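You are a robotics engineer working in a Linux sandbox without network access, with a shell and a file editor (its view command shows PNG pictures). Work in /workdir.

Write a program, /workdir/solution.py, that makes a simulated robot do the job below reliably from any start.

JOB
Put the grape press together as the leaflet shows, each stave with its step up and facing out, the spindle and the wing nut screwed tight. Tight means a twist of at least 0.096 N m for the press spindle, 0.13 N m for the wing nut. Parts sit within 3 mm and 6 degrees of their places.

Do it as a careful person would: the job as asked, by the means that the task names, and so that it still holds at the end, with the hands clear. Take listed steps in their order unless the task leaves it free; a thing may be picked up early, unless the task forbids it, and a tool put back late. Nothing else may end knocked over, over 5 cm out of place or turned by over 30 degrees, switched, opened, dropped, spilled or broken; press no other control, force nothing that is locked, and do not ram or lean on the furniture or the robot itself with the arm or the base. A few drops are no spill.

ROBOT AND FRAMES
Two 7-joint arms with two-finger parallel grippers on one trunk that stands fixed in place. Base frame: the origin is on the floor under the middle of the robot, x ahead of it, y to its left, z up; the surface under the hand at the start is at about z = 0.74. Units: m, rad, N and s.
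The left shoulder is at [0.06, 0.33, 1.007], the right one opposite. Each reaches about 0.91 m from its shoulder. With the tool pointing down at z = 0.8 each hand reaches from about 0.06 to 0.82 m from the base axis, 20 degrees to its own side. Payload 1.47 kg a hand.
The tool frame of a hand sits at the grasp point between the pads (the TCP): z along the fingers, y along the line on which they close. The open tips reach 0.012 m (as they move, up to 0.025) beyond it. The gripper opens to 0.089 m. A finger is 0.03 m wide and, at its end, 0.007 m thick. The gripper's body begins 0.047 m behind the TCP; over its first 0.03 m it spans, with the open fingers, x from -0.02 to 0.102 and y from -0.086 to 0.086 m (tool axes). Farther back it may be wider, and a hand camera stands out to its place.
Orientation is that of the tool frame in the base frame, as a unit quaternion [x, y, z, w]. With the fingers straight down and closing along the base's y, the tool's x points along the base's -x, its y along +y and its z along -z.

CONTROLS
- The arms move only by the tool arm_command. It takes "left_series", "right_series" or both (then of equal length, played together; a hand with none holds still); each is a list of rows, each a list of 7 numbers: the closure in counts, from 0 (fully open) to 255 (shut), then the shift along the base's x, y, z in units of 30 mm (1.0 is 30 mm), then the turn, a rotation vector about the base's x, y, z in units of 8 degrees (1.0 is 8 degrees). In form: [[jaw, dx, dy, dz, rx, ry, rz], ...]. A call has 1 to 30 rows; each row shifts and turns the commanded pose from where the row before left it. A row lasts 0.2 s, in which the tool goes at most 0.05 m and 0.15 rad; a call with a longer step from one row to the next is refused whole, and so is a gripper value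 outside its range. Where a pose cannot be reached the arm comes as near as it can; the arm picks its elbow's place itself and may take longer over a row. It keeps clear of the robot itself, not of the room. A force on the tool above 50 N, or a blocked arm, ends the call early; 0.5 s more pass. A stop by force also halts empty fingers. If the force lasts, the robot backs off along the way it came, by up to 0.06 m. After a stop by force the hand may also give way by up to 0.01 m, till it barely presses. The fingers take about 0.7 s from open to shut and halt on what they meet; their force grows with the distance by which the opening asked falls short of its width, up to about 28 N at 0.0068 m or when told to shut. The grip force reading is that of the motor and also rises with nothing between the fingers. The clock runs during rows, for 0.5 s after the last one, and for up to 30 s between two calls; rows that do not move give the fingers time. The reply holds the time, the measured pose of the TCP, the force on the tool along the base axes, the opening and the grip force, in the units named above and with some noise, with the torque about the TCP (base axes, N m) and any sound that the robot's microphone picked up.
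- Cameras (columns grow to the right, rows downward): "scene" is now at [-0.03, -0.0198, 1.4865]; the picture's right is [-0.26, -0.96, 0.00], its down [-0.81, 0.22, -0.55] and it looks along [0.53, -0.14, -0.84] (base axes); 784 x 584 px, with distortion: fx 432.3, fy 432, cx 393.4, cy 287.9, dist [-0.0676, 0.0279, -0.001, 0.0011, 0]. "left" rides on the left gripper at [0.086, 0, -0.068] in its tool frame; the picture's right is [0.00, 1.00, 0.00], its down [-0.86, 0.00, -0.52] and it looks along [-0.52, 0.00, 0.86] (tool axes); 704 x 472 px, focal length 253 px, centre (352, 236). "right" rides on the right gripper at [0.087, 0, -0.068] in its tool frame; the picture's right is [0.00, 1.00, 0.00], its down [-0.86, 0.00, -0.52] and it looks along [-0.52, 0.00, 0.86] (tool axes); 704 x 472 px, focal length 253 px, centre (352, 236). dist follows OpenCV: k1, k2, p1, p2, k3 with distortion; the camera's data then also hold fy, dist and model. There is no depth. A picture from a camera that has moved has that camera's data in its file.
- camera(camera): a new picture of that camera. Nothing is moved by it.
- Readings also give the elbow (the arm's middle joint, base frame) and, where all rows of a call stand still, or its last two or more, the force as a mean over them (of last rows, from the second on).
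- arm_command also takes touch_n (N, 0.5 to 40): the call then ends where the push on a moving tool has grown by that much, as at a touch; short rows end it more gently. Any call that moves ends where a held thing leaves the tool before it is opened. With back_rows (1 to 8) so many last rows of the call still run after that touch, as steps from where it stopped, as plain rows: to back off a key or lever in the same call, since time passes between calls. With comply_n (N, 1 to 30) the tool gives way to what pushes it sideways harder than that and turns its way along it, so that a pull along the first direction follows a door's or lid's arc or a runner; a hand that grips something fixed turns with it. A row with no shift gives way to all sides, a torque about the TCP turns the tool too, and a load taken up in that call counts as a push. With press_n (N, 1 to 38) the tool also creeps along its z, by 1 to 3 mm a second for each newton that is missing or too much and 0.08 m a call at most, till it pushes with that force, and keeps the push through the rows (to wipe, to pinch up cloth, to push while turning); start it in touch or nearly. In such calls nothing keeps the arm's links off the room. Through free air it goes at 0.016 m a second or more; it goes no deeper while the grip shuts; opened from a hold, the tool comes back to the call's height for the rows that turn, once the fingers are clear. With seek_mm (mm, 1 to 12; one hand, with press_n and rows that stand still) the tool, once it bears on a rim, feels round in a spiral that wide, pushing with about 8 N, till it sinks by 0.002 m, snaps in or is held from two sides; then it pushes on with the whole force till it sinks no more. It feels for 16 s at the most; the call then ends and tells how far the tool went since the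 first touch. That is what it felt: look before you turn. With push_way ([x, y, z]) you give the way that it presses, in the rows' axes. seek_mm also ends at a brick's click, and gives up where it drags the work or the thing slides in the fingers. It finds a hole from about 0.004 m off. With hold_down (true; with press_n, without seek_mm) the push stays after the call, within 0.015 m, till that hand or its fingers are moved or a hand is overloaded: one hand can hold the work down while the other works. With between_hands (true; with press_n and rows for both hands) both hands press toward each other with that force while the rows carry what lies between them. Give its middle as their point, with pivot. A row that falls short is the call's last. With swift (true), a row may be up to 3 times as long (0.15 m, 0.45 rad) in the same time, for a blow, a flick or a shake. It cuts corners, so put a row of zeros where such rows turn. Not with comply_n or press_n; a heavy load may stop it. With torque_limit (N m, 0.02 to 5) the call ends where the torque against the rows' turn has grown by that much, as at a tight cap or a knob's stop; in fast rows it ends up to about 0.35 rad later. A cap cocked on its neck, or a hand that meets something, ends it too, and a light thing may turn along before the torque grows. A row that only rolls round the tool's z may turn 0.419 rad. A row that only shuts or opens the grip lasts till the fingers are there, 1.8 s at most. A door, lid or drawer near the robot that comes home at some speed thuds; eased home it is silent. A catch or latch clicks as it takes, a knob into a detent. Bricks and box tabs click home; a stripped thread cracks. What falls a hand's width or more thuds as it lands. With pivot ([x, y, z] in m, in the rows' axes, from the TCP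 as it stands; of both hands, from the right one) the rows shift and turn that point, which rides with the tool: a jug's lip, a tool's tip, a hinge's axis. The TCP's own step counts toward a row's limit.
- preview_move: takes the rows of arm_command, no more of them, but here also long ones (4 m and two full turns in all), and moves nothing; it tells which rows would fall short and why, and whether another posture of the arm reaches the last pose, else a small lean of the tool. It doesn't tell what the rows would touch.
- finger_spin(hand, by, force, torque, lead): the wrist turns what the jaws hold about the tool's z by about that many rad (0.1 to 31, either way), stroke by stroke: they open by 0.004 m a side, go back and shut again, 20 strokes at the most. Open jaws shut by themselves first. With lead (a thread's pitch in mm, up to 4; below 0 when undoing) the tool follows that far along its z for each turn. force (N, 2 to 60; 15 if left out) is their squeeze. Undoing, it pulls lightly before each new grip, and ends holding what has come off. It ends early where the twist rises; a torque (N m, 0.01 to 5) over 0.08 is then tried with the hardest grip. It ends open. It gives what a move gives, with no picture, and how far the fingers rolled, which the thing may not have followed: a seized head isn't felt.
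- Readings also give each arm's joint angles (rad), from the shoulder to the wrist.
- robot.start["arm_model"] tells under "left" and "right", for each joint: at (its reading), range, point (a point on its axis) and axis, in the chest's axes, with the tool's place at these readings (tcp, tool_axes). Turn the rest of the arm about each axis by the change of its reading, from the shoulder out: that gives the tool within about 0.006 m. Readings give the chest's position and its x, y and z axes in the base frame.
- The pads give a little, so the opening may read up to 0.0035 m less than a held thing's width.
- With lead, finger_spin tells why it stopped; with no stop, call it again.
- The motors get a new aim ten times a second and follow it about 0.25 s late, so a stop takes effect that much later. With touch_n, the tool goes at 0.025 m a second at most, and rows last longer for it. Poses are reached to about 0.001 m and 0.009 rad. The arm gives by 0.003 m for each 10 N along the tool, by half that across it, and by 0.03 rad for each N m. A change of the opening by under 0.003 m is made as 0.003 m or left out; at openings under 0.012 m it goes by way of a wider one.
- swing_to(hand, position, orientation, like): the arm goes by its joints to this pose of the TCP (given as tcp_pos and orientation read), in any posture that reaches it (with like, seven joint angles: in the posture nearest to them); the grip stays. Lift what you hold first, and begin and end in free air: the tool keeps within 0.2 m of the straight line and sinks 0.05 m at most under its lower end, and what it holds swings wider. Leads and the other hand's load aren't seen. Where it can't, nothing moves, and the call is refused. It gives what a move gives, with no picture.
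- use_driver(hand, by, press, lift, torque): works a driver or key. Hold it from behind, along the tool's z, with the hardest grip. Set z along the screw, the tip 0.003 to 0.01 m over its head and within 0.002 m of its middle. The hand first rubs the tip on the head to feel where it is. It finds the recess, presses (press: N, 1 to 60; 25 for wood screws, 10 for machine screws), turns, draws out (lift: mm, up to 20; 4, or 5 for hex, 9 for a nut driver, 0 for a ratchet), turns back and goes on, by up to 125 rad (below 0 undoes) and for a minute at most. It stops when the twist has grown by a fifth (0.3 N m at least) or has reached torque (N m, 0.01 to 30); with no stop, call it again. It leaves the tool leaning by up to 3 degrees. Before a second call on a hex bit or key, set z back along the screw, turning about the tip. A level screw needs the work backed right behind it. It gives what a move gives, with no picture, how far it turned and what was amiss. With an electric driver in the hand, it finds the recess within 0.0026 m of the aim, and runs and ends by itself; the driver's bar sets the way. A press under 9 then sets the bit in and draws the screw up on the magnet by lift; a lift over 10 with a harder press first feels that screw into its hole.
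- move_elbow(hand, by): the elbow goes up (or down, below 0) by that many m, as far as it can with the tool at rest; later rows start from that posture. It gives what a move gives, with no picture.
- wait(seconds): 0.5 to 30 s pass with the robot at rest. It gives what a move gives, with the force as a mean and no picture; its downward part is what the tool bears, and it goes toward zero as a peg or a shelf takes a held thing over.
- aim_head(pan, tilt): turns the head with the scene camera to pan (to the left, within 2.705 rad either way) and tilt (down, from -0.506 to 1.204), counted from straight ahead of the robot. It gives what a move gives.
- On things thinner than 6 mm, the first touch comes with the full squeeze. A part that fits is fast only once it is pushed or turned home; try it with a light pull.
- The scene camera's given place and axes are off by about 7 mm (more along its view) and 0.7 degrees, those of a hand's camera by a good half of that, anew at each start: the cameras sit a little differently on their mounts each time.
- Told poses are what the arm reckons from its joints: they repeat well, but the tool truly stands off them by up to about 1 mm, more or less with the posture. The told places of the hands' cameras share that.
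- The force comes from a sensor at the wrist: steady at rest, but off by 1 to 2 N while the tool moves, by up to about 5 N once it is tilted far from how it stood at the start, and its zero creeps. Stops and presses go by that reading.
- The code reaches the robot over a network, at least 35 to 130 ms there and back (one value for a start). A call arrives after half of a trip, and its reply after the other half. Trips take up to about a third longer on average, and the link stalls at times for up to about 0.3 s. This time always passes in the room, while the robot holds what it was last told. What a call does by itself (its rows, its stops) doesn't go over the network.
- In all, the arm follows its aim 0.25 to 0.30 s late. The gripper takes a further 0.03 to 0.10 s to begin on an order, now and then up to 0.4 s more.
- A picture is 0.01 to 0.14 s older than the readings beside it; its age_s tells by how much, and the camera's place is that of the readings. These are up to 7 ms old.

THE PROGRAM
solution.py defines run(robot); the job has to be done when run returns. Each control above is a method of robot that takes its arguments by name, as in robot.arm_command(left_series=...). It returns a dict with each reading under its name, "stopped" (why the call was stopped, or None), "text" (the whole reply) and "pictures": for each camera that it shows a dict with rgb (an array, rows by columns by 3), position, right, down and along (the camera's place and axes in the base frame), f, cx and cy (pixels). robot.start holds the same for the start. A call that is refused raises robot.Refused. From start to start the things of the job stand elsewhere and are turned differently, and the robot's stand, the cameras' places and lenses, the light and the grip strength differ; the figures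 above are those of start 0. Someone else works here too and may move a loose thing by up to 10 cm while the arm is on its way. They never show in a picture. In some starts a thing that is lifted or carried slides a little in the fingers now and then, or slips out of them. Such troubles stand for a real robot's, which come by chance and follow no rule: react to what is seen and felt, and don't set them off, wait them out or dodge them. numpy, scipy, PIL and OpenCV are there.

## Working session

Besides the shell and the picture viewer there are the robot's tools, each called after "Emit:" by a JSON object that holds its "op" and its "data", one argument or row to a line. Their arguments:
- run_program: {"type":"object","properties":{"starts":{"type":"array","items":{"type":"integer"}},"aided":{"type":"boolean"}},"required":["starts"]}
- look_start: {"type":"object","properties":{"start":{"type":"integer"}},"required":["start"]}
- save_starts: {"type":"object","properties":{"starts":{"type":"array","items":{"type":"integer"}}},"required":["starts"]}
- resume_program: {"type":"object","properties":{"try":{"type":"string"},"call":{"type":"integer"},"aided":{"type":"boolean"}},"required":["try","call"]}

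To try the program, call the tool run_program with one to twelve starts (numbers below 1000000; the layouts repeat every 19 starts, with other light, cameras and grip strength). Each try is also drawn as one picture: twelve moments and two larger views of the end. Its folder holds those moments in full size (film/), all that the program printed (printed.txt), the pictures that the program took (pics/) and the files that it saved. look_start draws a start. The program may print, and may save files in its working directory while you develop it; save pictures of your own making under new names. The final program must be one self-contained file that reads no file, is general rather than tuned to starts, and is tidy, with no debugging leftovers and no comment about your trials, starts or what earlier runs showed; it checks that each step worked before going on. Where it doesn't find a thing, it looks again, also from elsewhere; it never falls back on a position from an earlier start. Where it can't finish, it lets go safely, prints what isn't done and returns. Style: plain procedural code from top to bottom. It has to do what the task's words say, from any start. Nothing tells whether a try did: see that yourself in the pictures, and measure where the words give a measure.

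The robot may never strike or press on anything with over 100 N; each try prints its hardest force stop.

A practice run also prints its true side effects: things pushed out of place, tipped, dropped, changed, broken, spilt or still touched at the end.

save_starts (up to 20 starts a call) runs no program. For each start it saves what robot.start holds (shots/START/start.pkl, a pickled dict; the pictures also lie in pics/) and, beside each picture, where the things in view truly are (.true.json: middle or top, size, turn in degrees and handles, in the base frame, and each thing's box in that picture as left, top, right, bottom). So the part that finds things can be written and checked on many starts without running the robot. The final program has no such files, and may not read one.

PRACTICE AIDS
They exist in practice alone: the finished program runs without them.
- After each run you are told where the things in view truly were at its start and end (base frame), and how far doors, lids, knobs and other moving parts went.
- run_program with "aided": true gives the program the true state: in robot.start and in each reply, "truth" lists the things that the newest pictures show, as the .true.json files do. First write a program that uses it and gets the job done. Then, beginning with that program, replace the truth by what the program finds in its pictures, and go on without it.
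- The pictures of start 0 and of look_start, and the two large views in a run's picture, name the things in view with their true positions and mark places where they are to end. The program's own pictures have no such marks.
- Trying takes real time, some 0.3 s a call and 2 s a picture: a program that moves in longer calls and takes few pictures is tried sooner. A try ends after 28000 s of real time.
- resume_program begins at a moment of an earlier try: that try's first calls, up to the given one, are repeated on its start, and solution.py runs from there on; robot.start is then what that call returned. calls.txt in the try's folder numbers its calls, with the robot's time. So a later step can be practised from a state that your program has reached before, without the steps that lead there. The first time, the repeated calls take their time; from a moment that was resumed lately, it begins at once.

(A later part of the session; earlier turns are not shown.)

```bash
cd /workdir && cat src/30_vision.py
```

```text
# ---------------------------------------------------------------- seeing

def tip_depth(width):
    """How far the fingertips reach beyond the TCP at this opening."""
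    return np.sqrt(0.055 ** 2 - (width / 2 - 0.009) ** 2) - 0.030


def finger_solids(width):
    tip, half = tip_depth(width), width / 2
    solids = [prism(rectangle(-0.03, 0.04, -0.1, 0.1), -0.1, -0.045)]
    for turn in (0, 180):
        solids.append(prism(rectangle(-0.018, 0.018, half - 0.0005, half + 0.011, turn), -0.06, tip + 0.002))
        solids.append(prism(rectangle(-0.020, 0.020, half - 0.0005, half + 0.020, turn), -0.06, tip - 0.014))
        solids.append(prism(rectangle(-0.022, 0.022, half - 0.0005, 0.1, turn), -0.06, tip - 0.040))
    return solids


def told_camera(picture):
    pose = pose_of(picture["position"])
    pose[:3, :3] = Rotation.from_matrix(np.c_[picture["right"], picture["down"], picture["along"]]).as_matrix()
    return pose


def make_view(hand, picture, width):
    image = 255 * (np.asarray(picture["rgb"], np.float32) / 255) ** 0.7
    told = told_camera(picture)
    tool = told @ inverse(state[hand]["camera"])
    return dict(hand=hand, image=cv2.GaussianBlur(image, (0, 0), 0.6), told=told, tool=tool,
                f=picture["f"], centre=np.array([picture["cx"] - 0.5, picture["cy"] - 0.5]),
                solids=moved_solids(tool, finger_solids(width)))


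def camera_of(view):
    return view["told"] @ nudge(state[view["hand"]]["mount"])


def project(view, points):
    local = carry(inverse(camera_of(view)), points)
    return local[..., :2] / np.maximum(local[..., 2:], 0.005) * view["f"] + view["centre"]


def project_edges(view, points, directions):
    """Pixels of edge samples, and the edges' unit normals in the picture."""
    pixels = project(view, points)
    along = project(view, points + directions * 1e-4) - pixels
    return pixels, along[..., ::-1] * [1, -1] / (np.linalg.norm(along, axis=-1, keepdims=True) + 1e-9)


def in_picture(view, pixels):
    return ((pixels > 5) & (pixels < np.array(view["image"].shape[1::-1]) - 6)).all(-1)


def cover(eye, points, solids):
    """For each point, the share of the way to the eye at which the last of the solids is left, or 0."""
    rays = eye - points
    result = np.zeros(len(points))
    for solid in solids:
        slope = rays @ solid[:, :3].T + 1e-12
        crossing = (solid[:, 3] - 0.0004 - points @ solid[:, :3].T) / slope
        enter = np.where(slope < 0, crossing, 0).max(1)
        leave = np.where(slope > 0, crossing, 1).min(1)
        result = np.maximum(result, leave * (enter < leave))
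    return result


def hidden(eye, points, solids):
    return cover(eye, points, solids) > 0


def edge_field(view):
    """Per pixel, the direction of the edge as a doubled angle, with a length near 1 on any clear edge."""
    if "field" not in view:
        gx, gy = (cv2.Sobel(view["image"], cv2.CV_32F, *order) / 8 for order in ((1, 0), (0, 1)))
        xx, yy, xy = (gx * gx).sum(2), (gy * gy).sum(2), (gx * gy).sum(2)
        scale = (xx + yy + cv2.GaussianBlur(xx + yy, (0, 0), 2)) / 2 + 25
        view["field"] = cv2.GaussianBlur(np.dstack([(xx - yy) / scale, 2 * xy / scale]), (0, 0), 0.8)
    return view["field"]


def edge_agreement(view, x, y, z, dx, dy, dz):
    """How well the picture agrees with these edge samples, given in the camera's frame, and the field at them."""
    f, cx, cy = np.float32([view["f"], *view["centre"]])
    depth = np.maximum(z, 0.005)
    u, v = x / depth, y / depth
    du, dv = dx - u * dz, dy - v * dz
    seen = cv2.remap(edge_field(view), u * f + cx, v * f + cy, cv2.INTER_LINEAR)
    return (seen[..., 0] * (dv * dv - du * du) - seen[..., 1] * 2 * du * dv) / (du * du + dv * dv + 1e-9), seen


def edge_scores(view, part, pose, places, solids=()):
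    """How well the picture agrees with the edges of the part, turned as in pose, at each of the places."""
    edges = moved(pose, part["sparse"])
    edges = edges[~hidden(camera_of(view)[:3, 3], edges[:, :3], [*moved_solids(pose, part["solids"]), *solids])]
    if not len(edges):
        return np.zeros(len(places))
    to_camera = inverse(camera_of(view))
    samples = moved(to_camera, edges).T.astype(np.float32)
    shifts = ((places - pose[:3, 3]) @ to_camera[:3, :3].T).astype(np.float32)
    scores = [edge_agreement(view, *(samples[:3, None] + shift.T[..., None]), *samples[3:])[0].sum(1)
              for shift in np.array_split(shifts, len(places) // 300 + 1)]
    return np.concatenate(scores) / max(10, len(edges))


def agreement(view, part, pose, solids=()):
    return edge_scores(view, part, pose, pose[None, :3, 3], solids)[0]


def grid(centre, span, step, heights=(0.0,)):
    xs = np.arange(-round(span / step), round(span / step) + 1) * step
    return np.stack(np.meshgrid(xs, xs, heights), -1).reshape(-1, 3) + centre


def search(view, part, poses, places, solids=()):
    """For each of the places, the best score among the turns of these poses, and which pose gave it."""
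    scores = np.array([edge_scores(view, part, pose, places, solids) for pose in poses])
    return scores.max(0), scores.argmax(0)


def best_near(view, part, pose, span, heights=(0.0,), turns=(0.0,), solids=()):
    """The pose that agrees best with the picture, up to span from the given one."""
    poses, places = [pose @ pose_of(yaw=turn) for turn in turns], grid(pose[:3, 3], span, 0.001, heights)
    scores, which = search(view, part, poses, places, solids)
    return shifted(poses[which[scores.argmax()]], *(places[scores.argmax()] - pose[:3, 3]))


def match(view, part, pose, reach, solids=()):
    """Pairs the part's visible edge samples with edges of the picture up to reach pixels away."""
    edges = moved(pose, part["edges"])
    pixels, normals = project_edges(view, edges[:, :3], edges[:, 3:])
    blocking = [*view["solids"], *moved_solids(pose, part["solids"]), *solids]
    visible = in_picture(view, pixels) & ~hidden(camera_of(view)[:3, 3], edges[:, :3], blocking)
    points, pixels, normals = part["edges"][visible, :3], pixels[visible], normals[visible]
    if not len(points):
        return dict(view=view, points=points, pixels=pixels, normals=normals, visible=0, close=0)
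    steps = np.arange(-reach - 0.5, reach + 0.51, 0.25)
    probes = (pixels[:, None] + normals[:, None] * steps[:, None]).astype(np.float32)
    colours = cv2.remap(view["image"], probes[..., 0], probes[..., 1], cv2.INTER_CUBIC)
    contrast, steps = np.linalg.norm(colours[:, 4:] - colours[:, :-4], axis=2), steps[2:-2]
    before, here, after = contrast[:, :-2], contrast[:, 1:-1], contrast[:, 2:]
    worth = np.sqrt(here) * (here >= before) * (here > after) * (here > 5) * np.exp(-0.5 * (steps[1:-1] / reach) ** 2)
    best = np.arange(len(points)), worth.argmax(1)
    a, b, c = before[best], here[best], after[best]
    offsets = steps[1:-1][best[1]] + 0.125 * (a - c) / np.minimum(a - 2 * b + c, -1e-6)
    found = worth[best] > 0
    return dict(view=view, points=points[found], pixels=(pixels + normals * offsets[:, None])[found],
                normals=normals[found], visible=len(points), close=int((found & (abs(offsets) < 0.8)).sum()))


def solve(matches, start, change, slack, tolerance, tune=False):
    """Refines the change of a pose, and with tune the camera's mount, to bring the edges onto their matches."""
    arm = state[matches[0]["view"]["hand"]]
    weight = 1 / np.r_[slack, MOUNT_SLACK if tune else [1e-9] * 6] ** 2
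    for _ in range(5):
        pose = start @ nudge(change)
        normal, gradient = np.diag(weight), weight * np.r_[change, arm["mount"] * tune]
        for found in matches:
            view, points, normals = found["view"], found["points"], found["normals"]
            to_camera = inverse(camera_of(view)) @ pose
            local = carry(to_camera, points)
            flat = local[:, :2] / local[:, 2:]
            error = ((flat * view["f"] + view["centre"] - found["pixels"]) * normals).sum(1)
            pull = np.c_[normals, -(normals * flat).sum(1)] * view["f"] / local[:, 2:]
            own = pull @ to_camera[:3, :3]
            rows = np.c_[own, np.cross(points, own), -pull, -np.cross(local, pull)]
            trust = 1 / (1 + (error / tolerance) ** 2) / 0.6 ** 2
            normal += rows.T @ (rows * trust[:, None])
            gradient += rows.T @ (error * trust)
        step = -np.linalg.solve(normal, gradient)
        change = change + step[:6]
        if tune:
            arm["mount"] = arm["mount"] + step[6:]
    return change


def fit(views, part, start, slack, solids=(), tune=False, reaches=(3, 2, 1.5, 1.5)):
    """Fits the part to the views. Gives its pose and the share of its visible edges that were seen there."""
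    change = np.zeros(6)
    for reach in reaches:
        matches = [match(view, part, start @ nudge(change), reach, solids) for view in views]
        change = solve(matches, start, change, slack, reach / 4, tune)
    pose = start @ nudge(change)
    matches = [match(view, part, pose, 1.5, solids) for view in views]
    return pose, sum(m["close"] for m in matches) / max(30, sum(m["visible"] for m in matches))


MOUNT_SLACK = [0.004] * 3 + [0.01] * 3
LYING = [0.005, 0.005, 0.0003, 1e-5, 1e-5, 0.05]
PINCHED = [0.001, 0.0005, 0.002, 0.004, 0.005, 0.01]
SAGGING = [0.001, 0.0005, 0.002, 0.015, 0.005, 0.01]
FREE = [0.01] * 3 + [0.05] * 3
```

```bash
cd /workdir && cat src/40_motion.py src/50_find.py
```

```text
# ---------------------------------------------------------------- moving

HANDS = ("left", "right")
PARKS = dict(left=aim((0.30, 0.36, 1.10), 0), right=aim((0.30, -0.46, 1.10), 0))
FULL_OPENING = 0.0888


def call(control, **arguments):
    state["reading"] = getattr(robot, control)(**arguments)
    return state["reading"]


def reading(hand, name):
    return np.array(state["reading"][f"{hand}_{name}"])


def tool(hand):
    pose = pose_of(reading(hand, "tcp_pos"))
    pose[:3, :3] = Rotation.from_quat(reading(hand, "orientation")).as_matrix()
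    return pose


def hang(hand):
    """How far the hand and its load reach below the TCP."""
    load = state[hand]["load"]
    return max(0.025, 0.005 + inverse(load["held"])[2, 3]) if load else 0.025


def check_hold(hand):
    load = state[hand]["load"]
    if load and reading(hand, "grip_width") < 0.002:
        state[hand]["load"], state["lost"] = None, tool(hand)
        raise Trouble(f"the {load['part']['name']} slipped out of the fingers")


def outward(hand, pose):
    """The level vector from the shoulder to the pose."""
    return (pose[:3, 3] - state[hand]["shoulder"]) * [1, 1, 0]


def bearing(hand, pose):
    return np.degrees(np.arctan2(*outward(hand, pose)[1::-1]))


def wrist_turn(hand, pose):
    """How far the camera is turned from the side of the hand that looks away from the shoulder."""
    x, y, _ = outward(hand, pose) @ pose[:3, :3]
    return np.degrees(np.arctan2(y, x))


def wrist(hand, pose):
    return carry(pose, -0.076 * heading(wrist_turn(hand, pose)) - [0, 0, 0.247])


def stretch(hand, pose):
    return np.linalg.norm(wrist(hand, pose) - state[hand]["shoulder"])


def reaches(hand, pose):
    return abs(wrist_turn(hand, pose)) < 158 and 0.15 < stretch(hand, pose) < 0.636 and wrist(hand, pose)[2] > 0.85


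def posture(hand, pose):
    """Joint angles for the pose with the elbow upright."""
    model = state[hand]["model"]
    first, last = model["axis"][0][2], -np.dot(model["axis"][6], model["tool_axes"][2])
    joints = np.radians([first * bearing(hand, pose), 0, 0, 110, 0, 75, last * wrist_turn(hand, pose)])
    for _ in range(15):
        link, points, axes = state["chest"], [], []
        for at, point, axis, joint in zip(model["at"], np.array(model["point"]), np.array(model["axis"]), joints):
            points.append(carry(link, point))
            axes.append(link[:3, :3] @ axis)
            link = link @ nudge(np.r_[point, axis * (joint - at)]) @ pose_of(-point)
        tcp = carry(link, model["tcp"])
        turn = Rotation.from_matrix(pose[:3, :3] @ np.array(model["tool_axes"]) @ link[:3, :3].T).as_rotvec()
        slopes = np.c_[np.cross(axes, tcp - points), axes].T * [1, 1, 0, 1, 1, 1, 1]
        step = slopes.T @ np.linalg.solve(slopes @ slopes.T + 1e-4 * np.eye(6), np.r_[pose[:3, 3] - tcp, turn])
        joints = joints + step / max(1, abs(step).max() / 0.4)
    return np.clip(joints, -3.05, 3.05)


def swing(hand, pose, halvings=2):
    """Moves the arm by its joints. Where there is no direct way, it goes by a pose halfway, or else straight."""
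    try:
        reply = call("swing_to", hand=hand, position=pose[:3, 3].tolist(), like=posture(hand, pose).tolist(),
                     orientation=Rotation.from_matrix(pose[:3, :3]).as_quat().tolist())
    except robot.Refused:
        if halvings:
            middle = (state[hand]["aim"] + pose) / 2
            facing = bearing(hand, middle) + (wrist_turn(hand, state[hand]["aim"]) + wrist_turn(hand, pose)) / 2
            swing(hand, aloft(hand, aim(middle[:3, 3], facing)), halvings - 1)
            swing(hand, pose, halvings - 1)
        elif not move(hand, pose) or abs(tool(hand) - pose).max() > 0.03:
            raise Trouble(f"the {hand} arm can't get to {pose[:3, 3].round(2)}")
        return
    state[hand].update(aim=tool(hand) if reply["stopped"] else pose, settled=False)
    check_hold(hand)
    if reply["stopped"]:
        raise Trouble(f"the {hand} arm was stopped on its way")


def play(hand, rows, **options):
    """Runs rows of a shift and a rotation vector, then rests. Tells whether they ran to their end."""
    series = [[state[hand]["jaw"], *np.divide(row[:3], 0.03).tolist(), *(np.degrees(row[3:]) / 8).tolist()]
              for row in [*rows, np.zeros(6), np.zeros(6)]]
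    reply = call("arm_command", **{f"{hand}_series": series}, **options)
    start, total = state[hand]["aim"], np.sum([np.zeros(6), *rows], axis=0)
    if reply["stopped"] and total[:3].any():
        total *= np.clip((tool(hand) - start)[:3, 3] @ total[:3] / (total[:3] @ total[:3]), 0, 1)
    commanded = pose_of(start[:3, 3]) @ nudge(total) @ shifted(start, *-start[:3, 3])
    if "now the measured one" in reply["text"] or abs(commanded - tool(hand)).max() > 0.03:
        commanded = tool(hand)
    state[hand].update(aim=commanded, settled=True)
    check_hold(hand)
    return not reply["stopped"]


def move(hand, goal, step=0.03, **options):
    """Moves the tool along a straight line. Tells whether it got there without being stopped."""
    start = state[hand]["aim"]
    change = np.r_[(goal - start)[:3, 3], Rotation.from_matrix(goal[:3, :3] @ start[:3, :3].T).as_rotvec()]
    count = min(28, int(max(np.linalg.norm(change[:3]) / step, np.linalg.norm(change[3:]) / 0.12)) + 1)
    return play(hand, [change / count] * count, **options)


def rise(hand, height, **options):
    return move(hand, shifted(state[hand]["aim"], z=height), **options)


def sink(hand, level, **options):
    return rise(hand, level - state[hand]["aim"][2, 3], **options)


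def set_jaws(hand, width):
    state[hand]["jaw"] = int(np.clip(round(255 * (1 - width / FULL_OPENING)), 0, 255))
    play(hand, [np.zeros(6)])


def eased(hand, pose):
    """The pose, leant about the lowest point of the hand and its load as far as it takes to reach it."""
    pivot = pose[:3, 3] - [0, 0, hang(hand)]
    for lean in range(0, 46, 3):
        turn = np.radians(lean) * heading(bearing(hand, pose) - 90)
        leant = nudge(np.r_[pivot, turn]) @ shifted(pose, *-pivot)
        if reaches(hand, leant):
            return leant
    return pose


def aloft(hand, pose):
    """The pose, raised so that the hand and its load pass over everything."""
    ceiling = max([0.89] + [thing["pose"][2, 3] + height_of(thing["part"]) for thing in things_about()])
    load = state[hand]["load"]
    berth = load["part"].get("berth", 0.025) if load else 0.025
    return eased(hand, shifted(pose, z=max(0, ceiling + berth + hang(hand) - pose[2, 3])))


def travel(hand, goal):
    """Takes the hand up, over everything and down to the goal. The other hand makes way first."""
    for other in HANDS:
        if other != hand and goal is not PARKS[hand] and apart(tool(other), PARKS[other]) > 0.01:
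            travel(other, PARKS[other])
    state["last"] = hand
    start, goal = state[hand]["aim"], eased(hand, goal)
    if aloft(hand, start)[2, 3] > start[2, 3] + 0.005 and not move(hand, aloft(hand, start)):
        raise Trouble(f"the {hand} arm was stopped on its way up")
    if aloft(hand, goal)[2, 3] < goal[2, 3] + 0.005:
        swing(hand, goal)
        return
    swing(hand, aloft(hand, goal))
    if not move(hand, goal, step=0.015):
        raise Trouble(f"the {hand} arm was stopped on its way down")


def look(hand):
    if not state[hand]["settled"]:
        call("wait", seconds=0.6)
        state[hand]["settled"] = True
    return make_view(hand, robot.camera(camera=hand)["pictures"][hand], float(reading(hand, "grip_width")))


# ---------------------------------------------------------------- finding the parts

# Places of the TCP from which the table is surveyed, counted from the press.
OUTLOOKS = [("right", -0.14, -0.36), ("right", -0.20, 0.02), ("left", -0.14, 0.36), ("left", 0.04, 0.30),
            ("right", -0.02, -0.24), ("right", -0.24, -0.24), ("left", -0.24, 0.22), ("left", -0.04, 0.46)]

# Wrist turn, lean, roll, shift toward the shoulder and across, and height of the views that calibrate a camera.
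CALIBRATION_VIEWS = [(0, 0, 0, 0, 0, 0.206), (120, 0, 0, 0.02, 0.05, 0.196), (80, 0, 0, 0.08, -0.03, 0.196),
                     (90, 0, 22, 0, 0, 0.196), (0, 30, 0, 0.08, 0, 0.186), (-80, 0, 0, 0.08, 0.03, 0.196),
                     (-90, 25, 0, 0.03, 0.06, 0.186), (-120, 0, 0, 0.02, -0.05, 0.196)]


def things_about():
    """Every thing whose place is known, loose or built in."""
    return state["loose"] + [dict(part=part, pose=state["press"] @ seat) for part, seat in state["built"]]


def solids_about(but=None):
    return [solid for thing in things_about() if thing is not but
            for solid in moved_solids(thing["pose"], thing["part"]["solids"])]


def distances(points, pose, solid):
    return (carry(inverse(pose), points) @ solid[:, :3].T - solid[:, 3]).max(1)


def gaps(points, but=None):
    """How far each point is from the nearest known thing."""
    return np.min([distances(points, thing["pose"], thing["part"]["bulk"])
                   for thing in things_about() if thing is not but], axis=0)


def levelled(hand, pose):
    """The pose set on the table as this arm reckons it."""
    return pose_of((*pose[:2, 3], state[hand]["table"]), yaw_of(pose))


def refit(view, part, pose, span=0.005, solids=()):
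    """Fits a part that stands up to span from the pose. Gives the pose and how much of the part was seen."""
    turns = np.arange(-4, 5) if len(part["yaws"]) > 1 else [0]
    pose, seen = fit([view], part, best_near(view, part, pose, span, turns=turns, solids=solids), LYING, solids)
    if "echoes" in part:
        pose, seen = max((fit([view], part, pose @ echo, LYING, solids) for echo in part["echoes"]),
                         key=lambda found: found[1] + agreement(view, part, found[0]) - apart(found[0], pose))
    if part is POCKET_HOOP:
        pose = max((pose @ pose_of(yaw=turn) for turn in range(-60, 91, 30)),
                   key=lambda turned: agreement(view, EARS, turned, view["solids"]))
    return pose, seen


def stands_at(view, part, pose, least):
    """The part's exact pose, if the picture agrees at least so well with a part standing here, else None."""
    pose, _ = refit(view, part, pose, 0.002, solids_about())
    return pose if agreement(view, part, pose, view["solids"] + solids_about()) > least else None


def look_over(hand, pose, turn):
    """Looks down on a place, with the wrist at this turn."""
    facing = bearing(hand, pose) + turn
    travel(hand, aloft(hand, aim(pose[:3, 3] - 0.03 * heading(facing), facing, 10)))
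    return look(hand)


def candidates(view, part, centre, span, but=None):
    """The likeliest places of the part on the table, up to span round the centre, and how much of it is seen there."""
    places = grid(levelled(view["hand"], centre)[:3, 3], span, 0.003)
    places = places[in_picture(view, project(view, places))]
    places = places[gaps(places + [0, 0, 0.001], but) > 0.01]
    if len(places):
        poses = [pose_of(np.median(places, axis=0), yaw) for yaw in part["yaws"]]
        scores, which = search(view, part, poses, places)
        for _ in range(3):
            best = scores.argmax()
            scores[np.linalg.norm(places - places[best], axis=1) < 0.02] = -1
            yield refit(view, part, pose_of(places[best], part["yaws"][which[best]]), 0.004)


def scan(view, part, centre, span, but=None):
    """The sightings of the part up to span round the centre, with their worth, best first."""
    sightings = []
    for pose, seen in candidates(view, part, centre, span, but):
        score = agreement(view, part, pose)
        if seen > 0.6 and score > 0.42 and seen + score > 1.25:
            sightings.append((seen + score, pose))
    return sorted(sightings, key=lambda sighting: -sighting[0])


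def overviews(first):
    """Views of the table from one outlook after the other, beginning with this hand."""
    for hand, x, y in sorted(OUTLOOKS, key=lambda outlook: outlook[0] != first):
        place = state["press"][:3, 3] + [x, y, 0.31]
        ahead = max(0, 0.37 - place[0])
        travel(hand, aim(place + [ahead, 0, 0], 0, 25 - 140 * ahead))
        yield look(hand)


def survey(parts, first):
    """Looks over the table till these parts are seen clearly, and notes where they are."""
    doubtful = [dict(part=part, worth=0.0) for part in parts]
    for view in overviews(first):
        for thing in doubtful:
            for worth, pose in scan(view, thing["part"], view["tool"], 0.42, but=thing)[:1]:
                if not thing["worth"]:
                    state["loose"].append(thing)
                if worth > thing["worth"]:
                    thing.update(worth=worth, pose=pose)
        doubtful = [thing for thing in doubtful if thing["worth"] < 1.4]
        if not doubtful:
            return


def notes_on(part):
    return [thing for thing in state["loose"] if thing["part"] is part]


def find(part):
    """The note on a loose thing. Where there is none, the table is searched again, at last for a fallen part."""
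    if not notes_on(part) and part is not STAVE and part is not SPINDLE:
        survey([part], state["last"])
    if not notes_on(part) and "grips" in part:
        recover(part)
    if not notes_on(part):
        raise Trouble(f"the {part['name']} wasn't found")
    return notes_on(part)[0]


def forget(thing):
    state["loose"] = [other for other in state["loose"] if other is not thing]


def find_base():
    """The rough place of the press base, from a camera that isn't calibrated yet."""
    for x, y in ((0.42, -0.10), (0.42, -0.30), (0.44, 0.05), (0.55, -0.15)):
        travel("right", aim((x, y, 1.06), 0, 25))
        view = look("right")
        places = grid((x + 0.1, y, 0.74), 0.35, 0.003, (-0.008, 0, 0.008))
        places = places[in_picture(view, project(view, places))]
        place = places[search(view, BASE, [pose_of(np.median(places, axis=0))], places)[0].argmax()]
        pose, seen = fit([view], BASE, pose_of(place), FREE)
        if seen > 0.55:
            return pose_of((*pose[:2, 3], 0.74))
    raise Trouble("the press base wasn't found")


def calibrate(hand):
    """Finds how the hand's camera sits on its mount, and the press's exact place, from views of the base."""
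    press, views, matches = state["press"], [], []
    way, excess = bearing(hand, press), max(0, np.linalg.norm(outward(hand, press)) - 0.64)
    for turn, lean, roll, back, across, height in CALIBRATION_VIEWS:
        place = press[:3, 3] - heading(way) * (excess + back) + heading(way + 90) * across + [0, 0, height]
        travel(hand, aim(place, way + turn, lean) @ pose_of(roll=-roll))
        view = look(hand)
        pose, seen = fit([view], BASE, best_near(view, BASE, press, 0.022, np.arange(-0.012, 0.013, 0.003)), FREE)
        if seen > 0.5:
            views.append(view)
            matches.append(match(view, BASE, pose, 1.5))
    if len(views) < 6:
        return False
    slack, change = [0.02, 0.02, 0.01, 1e-5, 1e-5, 0.02], np.zeros(6)
    for tolerance in (10, 1):
        change = solve(matches, press, change, slack, tolerance, tune=True)
    pose = max((press @ nudge(change) @ pose_of(yaw=turn) for turn in np.arange(-45, 45, 0.5)),
               key=lambda turned: sum(agreement(view, BASE, turned) for view in views))
    pose, seen = fit(views, BASE, pose, slack, tune=True, reaches=(2, 1.5, 1.5))
    if seen < 0.7:
        state[hand]["mount"] = np.zeros(6)
        return False
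    state["press"] = pose
    state[hand].update(press=pose, table=pose[2, 3])
    return True
```

```bash
cd /workdir && cat src/60_handle.py src/65_fallen.py
```

```text
# ---------------------------------------------------------------- handling a part

def hand_points(width):
    """Points on the outside of the hand at this opening, in the tool frame."""
    half, tip = width / 2, tip_depth(width)
    layers = [(-0.015, 0.015, half + 0.008, tip), (-0.018, 0.018, half + 0.02, tip - 0.025),
              (-0.04, 0.04, half + 0.045, -0.047), (0, 0.105, 0.03, -0.047), (-0.05, 0.05, 0.06, -0.12),
              (-0.06, 0.06, 0.06, -0.22)]
    return np.vstack([outline(rectangle(x0, x1, -y, y), z)[::4, :3] for x0, x1, y, z in layers])


def grip_pose(part, grip):
    """The pose of the tool in the part's frame."""
    return grip @ pose_of((0, 0, -tip_depth(part["width"])))


def ease(hand, pose, turn=0.0):
    """How easy a tool pose is: the arm short but not folded, the wrist at this turn, the camera over the table."""
    if not (reaches(hand, pose) and reaches(hand, shifted(pose, z=0.025))):
        return -np.inf
    camera = carry(pose, (0.1, 0, -0.05))
    return -(np.linalg.norm(outward(hand, pose)) + 2 * max(0, 0.25 - stretch(hand, pose))
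             + abs(wrist_turn(hand, pose) - turn) / 2000 + np.linalg.norm(camera[:2] - [0.3, state["press"][1, 3]]) / 2)


def best_seat(hand, held, seats, turn=0.0):
    """Of these equally good seats in the press, the easiest for a part that lies so in the tool frame."""
    return max(((ease(hand, state["press"] @ seat @ inverse(held), turn), seat) for seat in seats),
               key=lambda choice: choice[0])


def room(pose, points, but=None):
    """What the room round these points of a thing at this pose is worth, on the scale of ease."""
    points = carry(pose, points)
    gap = min(gaps(points, but).min(), distances(points, state["press"], LEAFLET).min())
    return 20 * min(0.02, gap) - 0.4 * (gap < 0) - (points[:, 2].min() < 0.739)


def choose_grip(thing, part, pose, seats):
    """The hand and the grip with which the part at this pose is best taken to one of the seats."""
    points, best = hand_points(part["width"] + 0.016), (-np.inf, None, None)
    for hand in HANDS:
        for grip in (grip_pose(part, grip) for grip in part["grips"]):
            worth = ease(hand, pose @ grip)
            if worth > -np.inf:
                worth += room(pose @ grip, points, but=thing) + best_seat(hand, inverse(grip), seats)[0]
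            best = max(best, (worth, hand, grip), key=lambda choice: choice[0])
    if best[1] is None:
        forget(thing)
        raise Trouble(f"the {part['name']} lies out of reach")
    return best[1:]


def sight(hand, thing, goal, opening):
    """Looks at a thing from over its grip and notes its exact pose. Gives the view, or None if it isn't there."""
    travel(hand, shifted(goal, z=0.075))
    set_jaws(hand, opening)
    view = look(hand)
    pose, seen = refit(view, thing["part"], levelled(hand, thing["pose"]), 0.006, solids_about(but=thing))
    sightings = scan(view, thing["part"], thing["pose"], 0.13, but=thing) if seen < 0.55 else []
    if sightings:
        thing["pose"] = sightings[0][1]
    elif seen > 0.45:
        shift, thing["pose"] = apart(pose, thing["pose"]), pose
        return view if shift < 0.02 else None
    else:
        forget(thing)
    return None


def grasp(hand, part, pose, grip, depth=0.0):
    """Goes down round the part at this pose, shuts the jaws and lifts it, out of a hole of that depth."""
    goal = pose @ grip
    free = (move(hand, shifted(goal, z=0.04), step=0.015) and move(hand, shifted(goal, z=0.01), step=0.005, touch_n=4)
            and move(hand, goal, step=0.003, touch_n=4))
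    error = inverse(tool(hand)) @ goal
    if free:
        set_jaws(hand, 0)
    if abs(reading(hand, "grip_width") - part["width"]) > min(0.004, part["width"] / 2):
        state["misses"] += 1
        raise Trouble(f"the fingers missed the {part['name']}")
    state["misses"] = 0
    held = nudge([error[0, 3], 0, error[2, 3], 0, error[0, 2], 0]) @ inverse(grip)
    state[hand]["load"] = dict(part=part, held=held, home=pose, depth=depth)
    if not rise(hand, depth + 0.02, step=0.008):
        raise Trouble(f"the {part['name']} is stuck")


def let_go(hand):
    state[hand]["load"] = None
    set_jaws(hand, min(FULL_OPENING, reading(hand, "grip_width") + 0.01))
    rise(hand, 0.025, step=0.01)


def fetch(sought, seats, part=None, at=np.eye(4), depth=0.0):
    """Finds a loose thing and picks it up, or the part that stands at a place in it. Gives the hand and the thing."""
    part = part or sought
    if state["misses"] >= 2:
        state["misses"] = 0
        for thing in notes_on(sought)[:1]:
            forget(thing)
        recover(sought)
    for _ in range(6):
        thing = find(sought)
        hand, grip = choose_grip(thing, part, thing["pose"] @ at, seats)
        if sight(hand, thing, thing["pose"] @ at @ grip, part["width"] + 0.02):
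            grasp(hand, part, thing["pose"] @ at, grip, depth)
            return hand, thing
    raise Trouble(f"the {part['name']} wasn't seen clearly")


def see_load(view):
    """Notes how far the held part has slid and sagged in the fingers."""
    load = state[view["hand"]]["load"]
    tips = view["tool"] @ pose_of((0, 0, tip_depth(load["part"]["width"])))
    lie = inverse(tips) @ view["tool"] @ load["held"]
    held = joined("load", [(load["part"], lie)])
    slack, sags = (SAGGING, (0, 2)) if abs(lie[1, 3]) > 0.03 else (PINCHED, (0,))
    starts = [tips @ pose_of((x, 0, z), roll=sag * np.sign(lie[1, 3]))
              for x in np.arange(-2, 3) * 0.0025 for z in np.arange(7) * 0.0025 for sag in sags]
    pose, seen = max((fit([view], held, start, slack) for start in starts),
                     key=lambda found: found[1] - 10 * np.linalg.norm((found[0] - tips)[:3, 3]))
    if seen > 0.55:
        load["held"] = inverse(view["tool"]) @ pose @ lie


def load_solids(view):
    load = state[view["hand"]]["load"]
    return moved_solids(view["tool"] @ load["held"], load["part"]["solids"]) if load else []


def see_press(view, solids=()):
    """Notes where the press stands, as this arm reckons it in its present posture."""
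    arm, press, solids = state[view["hand"]], joined("press", state["built"]), [*load_solids(view), *solids]
    slack = [*LYING[:5], 0.003 if len(state["built"]) > 2 else 1e-5]
    for span, turns in ((0.003, [0]), (0.11, range(-14, 15, 2))):
        start = best_near(view, press, levelled(view["hand"], arm["press"]), span, turns=turns, solids=solids)
        pose, seen = fit([view], press, start, slack, solids)
        if seen > 0.48:
            shift = apart(pose, state["press"])
            state["press"] = arm["press"] = pose
            if shift > 0.01:
                raise Trouble("the press has been moved")
            return
    raise Trouble("the press isn't seen")


def goal_for(hand, seat):
    """The tool's pose for the held part to be in this seat."""
    return state["press"] @ seat @ inverse(state[hand]["load"]["held"])


def bring(hand, seat, entry):
    """Carries the held part over its seat and looks."""
    travel(hand, shifted(goal_for(hand, seat), z=entry + 0.03))
    view = look(hand)
    if state[hand]["load"]["part"] is not SPINDLE:
        see_load(view)
    see_press(view)


def touch_down(hand, goal):
    """Lowers the held part till it bears, which is due at the goal, and notes how far it has slid in the fingers."""
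    if not move(hand, shifted(goal, z=-0.006), step=0.002, touch_n=4):
        load = state[hand]["load"]
        load["held"] = load["held"] @ pose_of((0, 0, goal[2, 3] - tool(hand)[2, 3]))
    rise(hand, 0.008, step=0.004)


def slide_home(hand, level, doubt):
    """Lowers the held part till the tool is at about this level, more firmly where the part sticks."""
    for force in (7, 10, 15, 20):
        sink(hand, level - 0.002, step=0.0015, touch_n=force)
        if tool(hand)[2, 3] < level + doubt:
            return


def set_in(hand, goal, entry, play, doubt=0.003):
    """Lowers the held part to the goal. Where it stops at the entry, that high over it, tries places round about."""
    foot, tried = state[hand]["load"]["held"][:3, 3], []
    offsets = grid(np.zeros(3), 4 * play, play / 3)
    oddness = np.linalg.norm(offsets / [1.5, 1, 1], axis=1) / play
    move(hand, shifted(goal, z=entry + 0.008), step=0.003, touch_n=3)
    for offset in offsets[oddness.argsort()[:(oddness < 3.2).sum()]]:
        wanted = carry(goal, foot + offset)[:2]
        if any(np.linalg.norm(wanted - place) < play for place in tried):
            continue
        if tried:
            rise(hand, 0.006, step=0.004)
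        move(hand, shifted(state[hand]["aim"], *(wanted - carry(tool(hand), foot)[:2])), step=0.003)
        sink(hand, goal[2, 3] + max(entry - 0.008, -0.002), step=0.001, touch_n=4)
        if not entry or tool(hand)[2, 3] < goal[2, 3] + entry - 1.6 * doubt:
            slide_home(hand, goal[2, 3], doubt)
            return
        tried.append(carry(tool(hand), foot)[:2])
    raise Trouble(f"the {state[hand]['load']['part']['name']} doesn't go in")


def confirm(hand, part, seat):
    """Checks in a picture, if need be from other sides, that the part sits in its seat, and notes it as built in."""
    move(hand, eased(hand, shifted(state[hand]["aim"], z=0.05)))
    for turn in (None, 70, -70):
        view = look_over(hand, state["press"] @ seat, turn) if turn else look(hand)
        see_press(view, moved_solids(state["press"] @ seat, part["solids"]))
        wanted = state["press"] @ seat
        pose = stands_at(view, part, wanted, 0.48)
        if part is STAVE and stands_at(view, part, wanted @ pose_of(yaw=180), 0.58) is not None:
            raise Trouble("the stave's step faces inward")
        if pose is not None and apart(pose, wanted) < 0.005 and abs(yaw_of(inverse(wanted) @ pose)) < 15:
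            state["built"].append((part, inverse(state["press"]) @ pose))
            state[hand]["due"] = None
            return
    raise Trouble(f"the {part['name']} isn't seen in its seat")


def built_in(part, seat):
    return any(other is part and np.linalg.norm((pose - seat)[:3, 3]) < 0.01 for other, pose in state["built"])


def seats_at(height, turns=ROUND):
    return [pose_of((0, 0, height), turn) for turn in turns]


def put_on(part, seats, entry, play, short=0.0):
    """Puts a part into its seat. The hand can't follow it the last short way, on which it drifts toward the hand."""
    if built_in(part, seats[0]):
        return
    hand, thing = fetch(part, seats)
    seat = best_seat(hand, state[hand]["load"]["held"], seats)[1]
    state[hand]["due"] = part, seat
    bring(hand, seat, entry)
    drift = pose_of((0, short * state[hand]["load"]["held"][1, 3], 0))
    set_in(hand, shifted(goal_for(hand, seat) @ drift, z=short), entry - short, play)
    forget(thing)
    let_go(hand)
    confirm(hand, part, seat)


def put_down(hand, pose, depth):
    goal = pose @ inverse(state[hand]["load"]["held"])
    travel(hand, shifted(goal, z=depth + 0.03))
    set_in(hand, goal, depth, 0.0012)


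def clear_spot(hand, part, rest, grips):
    """The best pose for the part to rest so on the hand's side of the press, with room for each of these grips."""
    side, press = 1 if hand == "left" else -1, levelled(hand, state["press"])[:3, 3]
    places = press + [(x, side * y, 0) for x in np.arange(-0.13, 0.04, 0.04) for y in np.arange(0.17, 0.5, 0.04)]
    points = np.vstack([part["sparse"][:, :3], *(carry(grip, hand_points(part["width"] + 0.02)) for grip in grips)])
    return max((pose_of(place, turn) @ rest for place in places for turn in ROUND),
               key=lambda spot: sum(ease(hand, spot @ grip) for grip in grips) + room(spot, points))


def free_hand(hand):
    """Puts what the hand holds back, or else aside, and opens it. A part that has left it may be in its seat."""
    load, due = state[hand]["load"], state[hand]["due"]
    near = due and apart(tool(hand), state["press"]) < 0.13
    state[hand]["due"] = None
    if load and attempt(put_down, hand, load["home"], load["depth"]) and state[hand]["load"]:
        put_down(hand, clear_spot(hand, load["part"], np.eye(4), [inverse(load["held"])]), 0)
    if state[hand]["jaw"] == 255:
        let_go(hand)
    if near and not load:
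        confirm(hand, *due)

# ---------------------------------------------------------------- a part that has fallen

SIDES = np.float32(Rotation.random(300, random_state=0).apply([0, 0, 1]))
FLIPS = np.array([np.eye(3)] * 12 + [np.diag(2 * axis - 1) for axis in np.eye(3)])
CHANCE = np.random.default_rng(0)


def all_round(part):
    """The part with its edges on all sides, counted from its middle, and how well they show from each of the SIDES."""
    edges = np.vstack([part["sparse"], *part.get("side_edges", [])])
    edges = edges[np.linspace(0, len(edges) - 1, min(len(edges), 170)).astype(int)]
    middle = np.array([0, 0, height_of(part) / 2])
    shown = [~hidden(middle + 0.27 * side, edges[:, :3], part["solids"]) * (side[2] > 0.35 or "lies" in part)
             * np.linalg.norm(np.cross(edges[:, 3:], side), axis=1) for side in SIDES]
    return dict(part, middle=middle, edges=np.float32(moved(pose_of(-middle), edges)), shown=np.float32(shown),
                tilt=part.get("tilt", 45))


def pose_scores(view, model, turns, places):
    """For each of many turns and places of the model, how much of it the picture bears out, and how much was due."""
    to_camera, edges = inverse(camera_of(view)), model["edges"].T
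    turns, places = np.float32(to_camera[:3, :3] @ turns), np.float32(carry(to_camera, places))
    if model.get("round"):
        x, y, _ = -np.einsum("nij,ni->jn", turns, places)
        turns = turns @ np.float32(Rotation.from_rotvec(np.outer(np.arctan2(y, x), [0, 0, 1])).as_matrix())
    weights = model["shown"][(-np.einsum("nij,ni->nj", turns, places) @ SIDES.T).argmax(1)]
    points = [turns[:, axis] @ edges[:3] + places[:, axis, None] for axis in range(3)]
    agreements, seen = edge_agreement(view, *points, *(turns[:, axis] @ edges[3:] for axis in range(3)))
    shown = weights * (points[2] < seen[..., 2] + 0.004)
    return (agreements * shown).sum(1), 0.7 * shown.sum(1) + 0.3 * weights.sum(1) + 10


def resting_height(model, turns):
    return 0.74 - (turns[:, 2] @ model["edges"][::4, :3].T).min(1)


def likelihoods(views, model, turns, places, blur):
    """The scores of many poses in the views, less for those in the air or in the table."""
    views = [dict(view, field=np.dstack([cv2.GaussianBlur(view["field"], (0, 0), blur), view["depth"]]))
             for view in views]
    scores = [np.divide(*np.sum([pose_scores(view, model, turns[i:i + 2000], places[i:i + 2000]) for view in views], 0))
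              for i in range(0, len(places), 2000)]
    lift = places[:, 2] - resting_height(model, turns)
    too_steep = turns[:, 2, 2] < np.cos(np.radians(model["tilt"]))
    return np.concatenate(scores) - np.maximum(0.3 * lift, -20 * (lift + 0.002)) - too_steep


def known_depth(view):
    """Per pixel, how far off the nearest known thing is."""
    height, width = view["image"].shape[:2]
    pixels = np.mgrid[1:width:3, 1:height:3].T
    points = carry(camera_of(view), np.insert((pixels.reshape(-1, 2) - view["centre"]) / view["f"], 2, 1, axis=1))
    solids = view["solids"] + solids_about() + moved_solids(state["press"], TRAY)
    depth = 1 - cover(camera_of(view)[:3, 3], points, solids).reshape(pixels.shape[:2])
    return cv2.resize(np.float32(depth), (width, height), interpolation=cv2.INTER_NEAREST)


def unexplained(view, part):
    """The view with the depth of the known things, and only with edges that may belong to a lost part of this kind."""
    colours = cv2.GaussianBlur(view["image"], (0, 0), 1)
    warmth = (colours[..., 0] - colours[..., 2]) / (colours.sum(2) + 30)
    free = cv2.dilate(np.float32((warmth < np.median(warmth) + 0.045) == ("steel" in part)), np.ones((9, 9)))
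    for pose in (thing["pose"] for thing in things_about() if thing["part"] is part):
        points = carry(pose, part["edges"][:, :3])
        pixels = project(view, points[~hidden(camera_of(view)[:3, 3], points, solids_about())])
        free[tuple(pixels[in_picture(view, pixels)].round().astype(int).T[::-1])] = 0
    return dict(view, field=edge_field(view) * cv2.erode(free, np.ones((5, 5)))[..., None], depth=known_depth(view))


def hunt(views, part, centre, span):
    """The likeliest of all poses of the part up to span round the centre, and its score."""
    views, model, count = [unexplained(view, part) for view in views], all_round(part), 200000
    angles = CHANCE.uniform(0, [360, model["tilt"], 360], (count, 3))
    flat = CHANCE.uniform(size=(count, 3)) < [0, 0.5, 0.5]
    angles[flat] = np.round(angles[flat] / 90) * 90 + CHANCE.normal(0, 6, flat.sum())
    turns = Rotation.from_euler("ZYZ", angles, degrees=True).as_matrix()
    places = centre[:3, 3] + CHANCE.uniform(-span, span, (count, 3))
    places[:, 2] = resting_height(model, turns) + CHANCE.exponential(CHANCE.choice([0.005, 0.015, 0.05], count))
    best = np.argsort(-likelihoods(views, model, turns, places, 2))[:4000]
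    for stride, blur in zip(0.005 * 0.95 ** np.arange(40), np.linspace(2.4, 0.1, 40)):
        kept = len(best)
        children = np.tile(best, np.clip(8000 // kept, 3, 200))
        steps = CHANCE.normal(size=(len(children), 6)) * CHANCE.uniform(0.1, 1, (len(children), 1)) * stride
        flips = CHANCE.integers(len(FLIPS), size=len(children))
        steps[:kept], flips[:kept] = 0, 0
        spins = Rotation.from_rotvec(1.5 * steps[:, 3:] / abs(model["edges"][:, :3]).max()).as_matrix()
        turns, places = spins @ turns[children] @ FLIPS[flips], places[children] + steps[:, :3]
        scores = likelihoods(views, model, turns, places, blur)
        best = scores.reshape(-1, kept).argmax(0) * kept + np.arange(kept)
        best = best[np.argsort(-scores[best])[:int(0.87 * kept)]]
    pose = pose_of(places[best[0]])
    pose[:3, :3] = turns[best[0]]
    return scores[best[0]], pose @ pose_of(-model["middle"])


def views_round(place):
    """Three views of a place from above, by the hand on that side."""
    hand, views = "left" if place[1, 3] > state["press"][1, 3] else "right", []
    place = pose_of((min(place[0, 3], state["press"][0, 3] + 0.06), place[1, 3], 0.74))
    for turn in (-110, 0, 110):
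        travel(hand, aloft(hand, aim(place[:3, 3], bearing(hand, place) + turn)))
        set_jaws(hand, FULL_OPENING)
        views.append(look(hand))
    return views


def find_fallen(part):
    """The pose of a part, however it lies. The search begins where a part was last lost."""
    places = [shifted(state["press"], x, y) for x in (-0.12, 0.06) for y in (-0.42, -0.2, 0, 0.2, 0.42)]
    sightings = [(0.36 if part is SPINDLE else 0.44, None)]
    for place in [state["lost"], *sorted(places, key=lambda other: apart(other, state["lost"]))]:
        views = views_round(place)
        score, pose = max((hunt(views, part, place, 0.15) for _ in range(3)), key=lambda sighting: sighting[0])
        if score > 0.25:
            middle = pose @ pose_of((0, 0, height_of(part) / 2))
            sightings.append(hunt(views_round(middle), part, middle, 0.04))
            if sightings[-1][0] > 0.48:
                break
    pose = max(sightings, key=lambda sighting: sighting[0])[1]
    if pose is None:
        raise Trouble(f"the {part['name']} wasn't found")
    return pose


def set_aside(part, pose):
    """Stands a fallen part in a clear place, or first lays it where there is room for that. Gives its new pose."""
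    usual = [grip_pose(part, grip) for grip in part["grips"]]
    if pose[2, 2] > 0.7:
        ways = [(0, np.eye(4), [grip, *usual[:2]]) for grip in usual]
    else:
        lie = min(part["lies"], key=lambda lie: (pose @ lie["turn"])[2, 0])
        part, back = dict(part, width=lie["width"]), inverse(lie["turn"])
        raising, *others = (lie["turn"] @ grip_pose(part, grip) for grip in lie["grips"])
        standing = pose_of((0, 0, lie["radius"] * np.sin(np.radians(lie["slant"]))), pitch=lie["slant"]) @ back
        lying = pose_of((-height_of(part) / 2, 0, lie["radius"]), pitch=90) @ back
        ways = [(0.3, standing, [raising, *usual[:2]])] + [(0, lying, [grip, raising]) for grip in others]
    opening = min(FULL_OPENING, part["width"] + 0.014)
    worth, hand, rest, grips = max(
        ((gain + ease(hand, pose @ grips[0]) + room(pose @ grips[0], hand_points(opening))
          + CHANCE.uniform(0, 0.4 * state["misses"]), hand, rest, grips)
         for hand in HANDS for gain, rest, grips in ways), key=lambda choice: choice[0])
    if worth == -np.inf:
        raise Trouble(f"the {part['name']} lies out of reach")
    spot = clear_spot(hand, part, rest, grips)
    travel(hand, shifted(pose @ grips[0], z=0.1))
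    set_jaws(hand, opening)
    grasp(hand, dict(part, berth=0.06), pose, grips[0])
    put_down(hand, spot, 0)
    let_go(hand)
    return spot


def on_its_foot(pose):
    return pose[2, 2] > 0.98 and pose[2, 3] < 0.7435


def recover(part):
    """Finds a part that has fallen, handles it till it stands on the table, and notes it there."""
    for _ in range(4):
        pose = find_fallen(part)
        if not on_its_foot(pose):
            pose = state["lost"] = set_aside(part, pose)
        if on_its_foot(pose):
            state["loose"].append(dict(part=part, pose=pose))
            return
```

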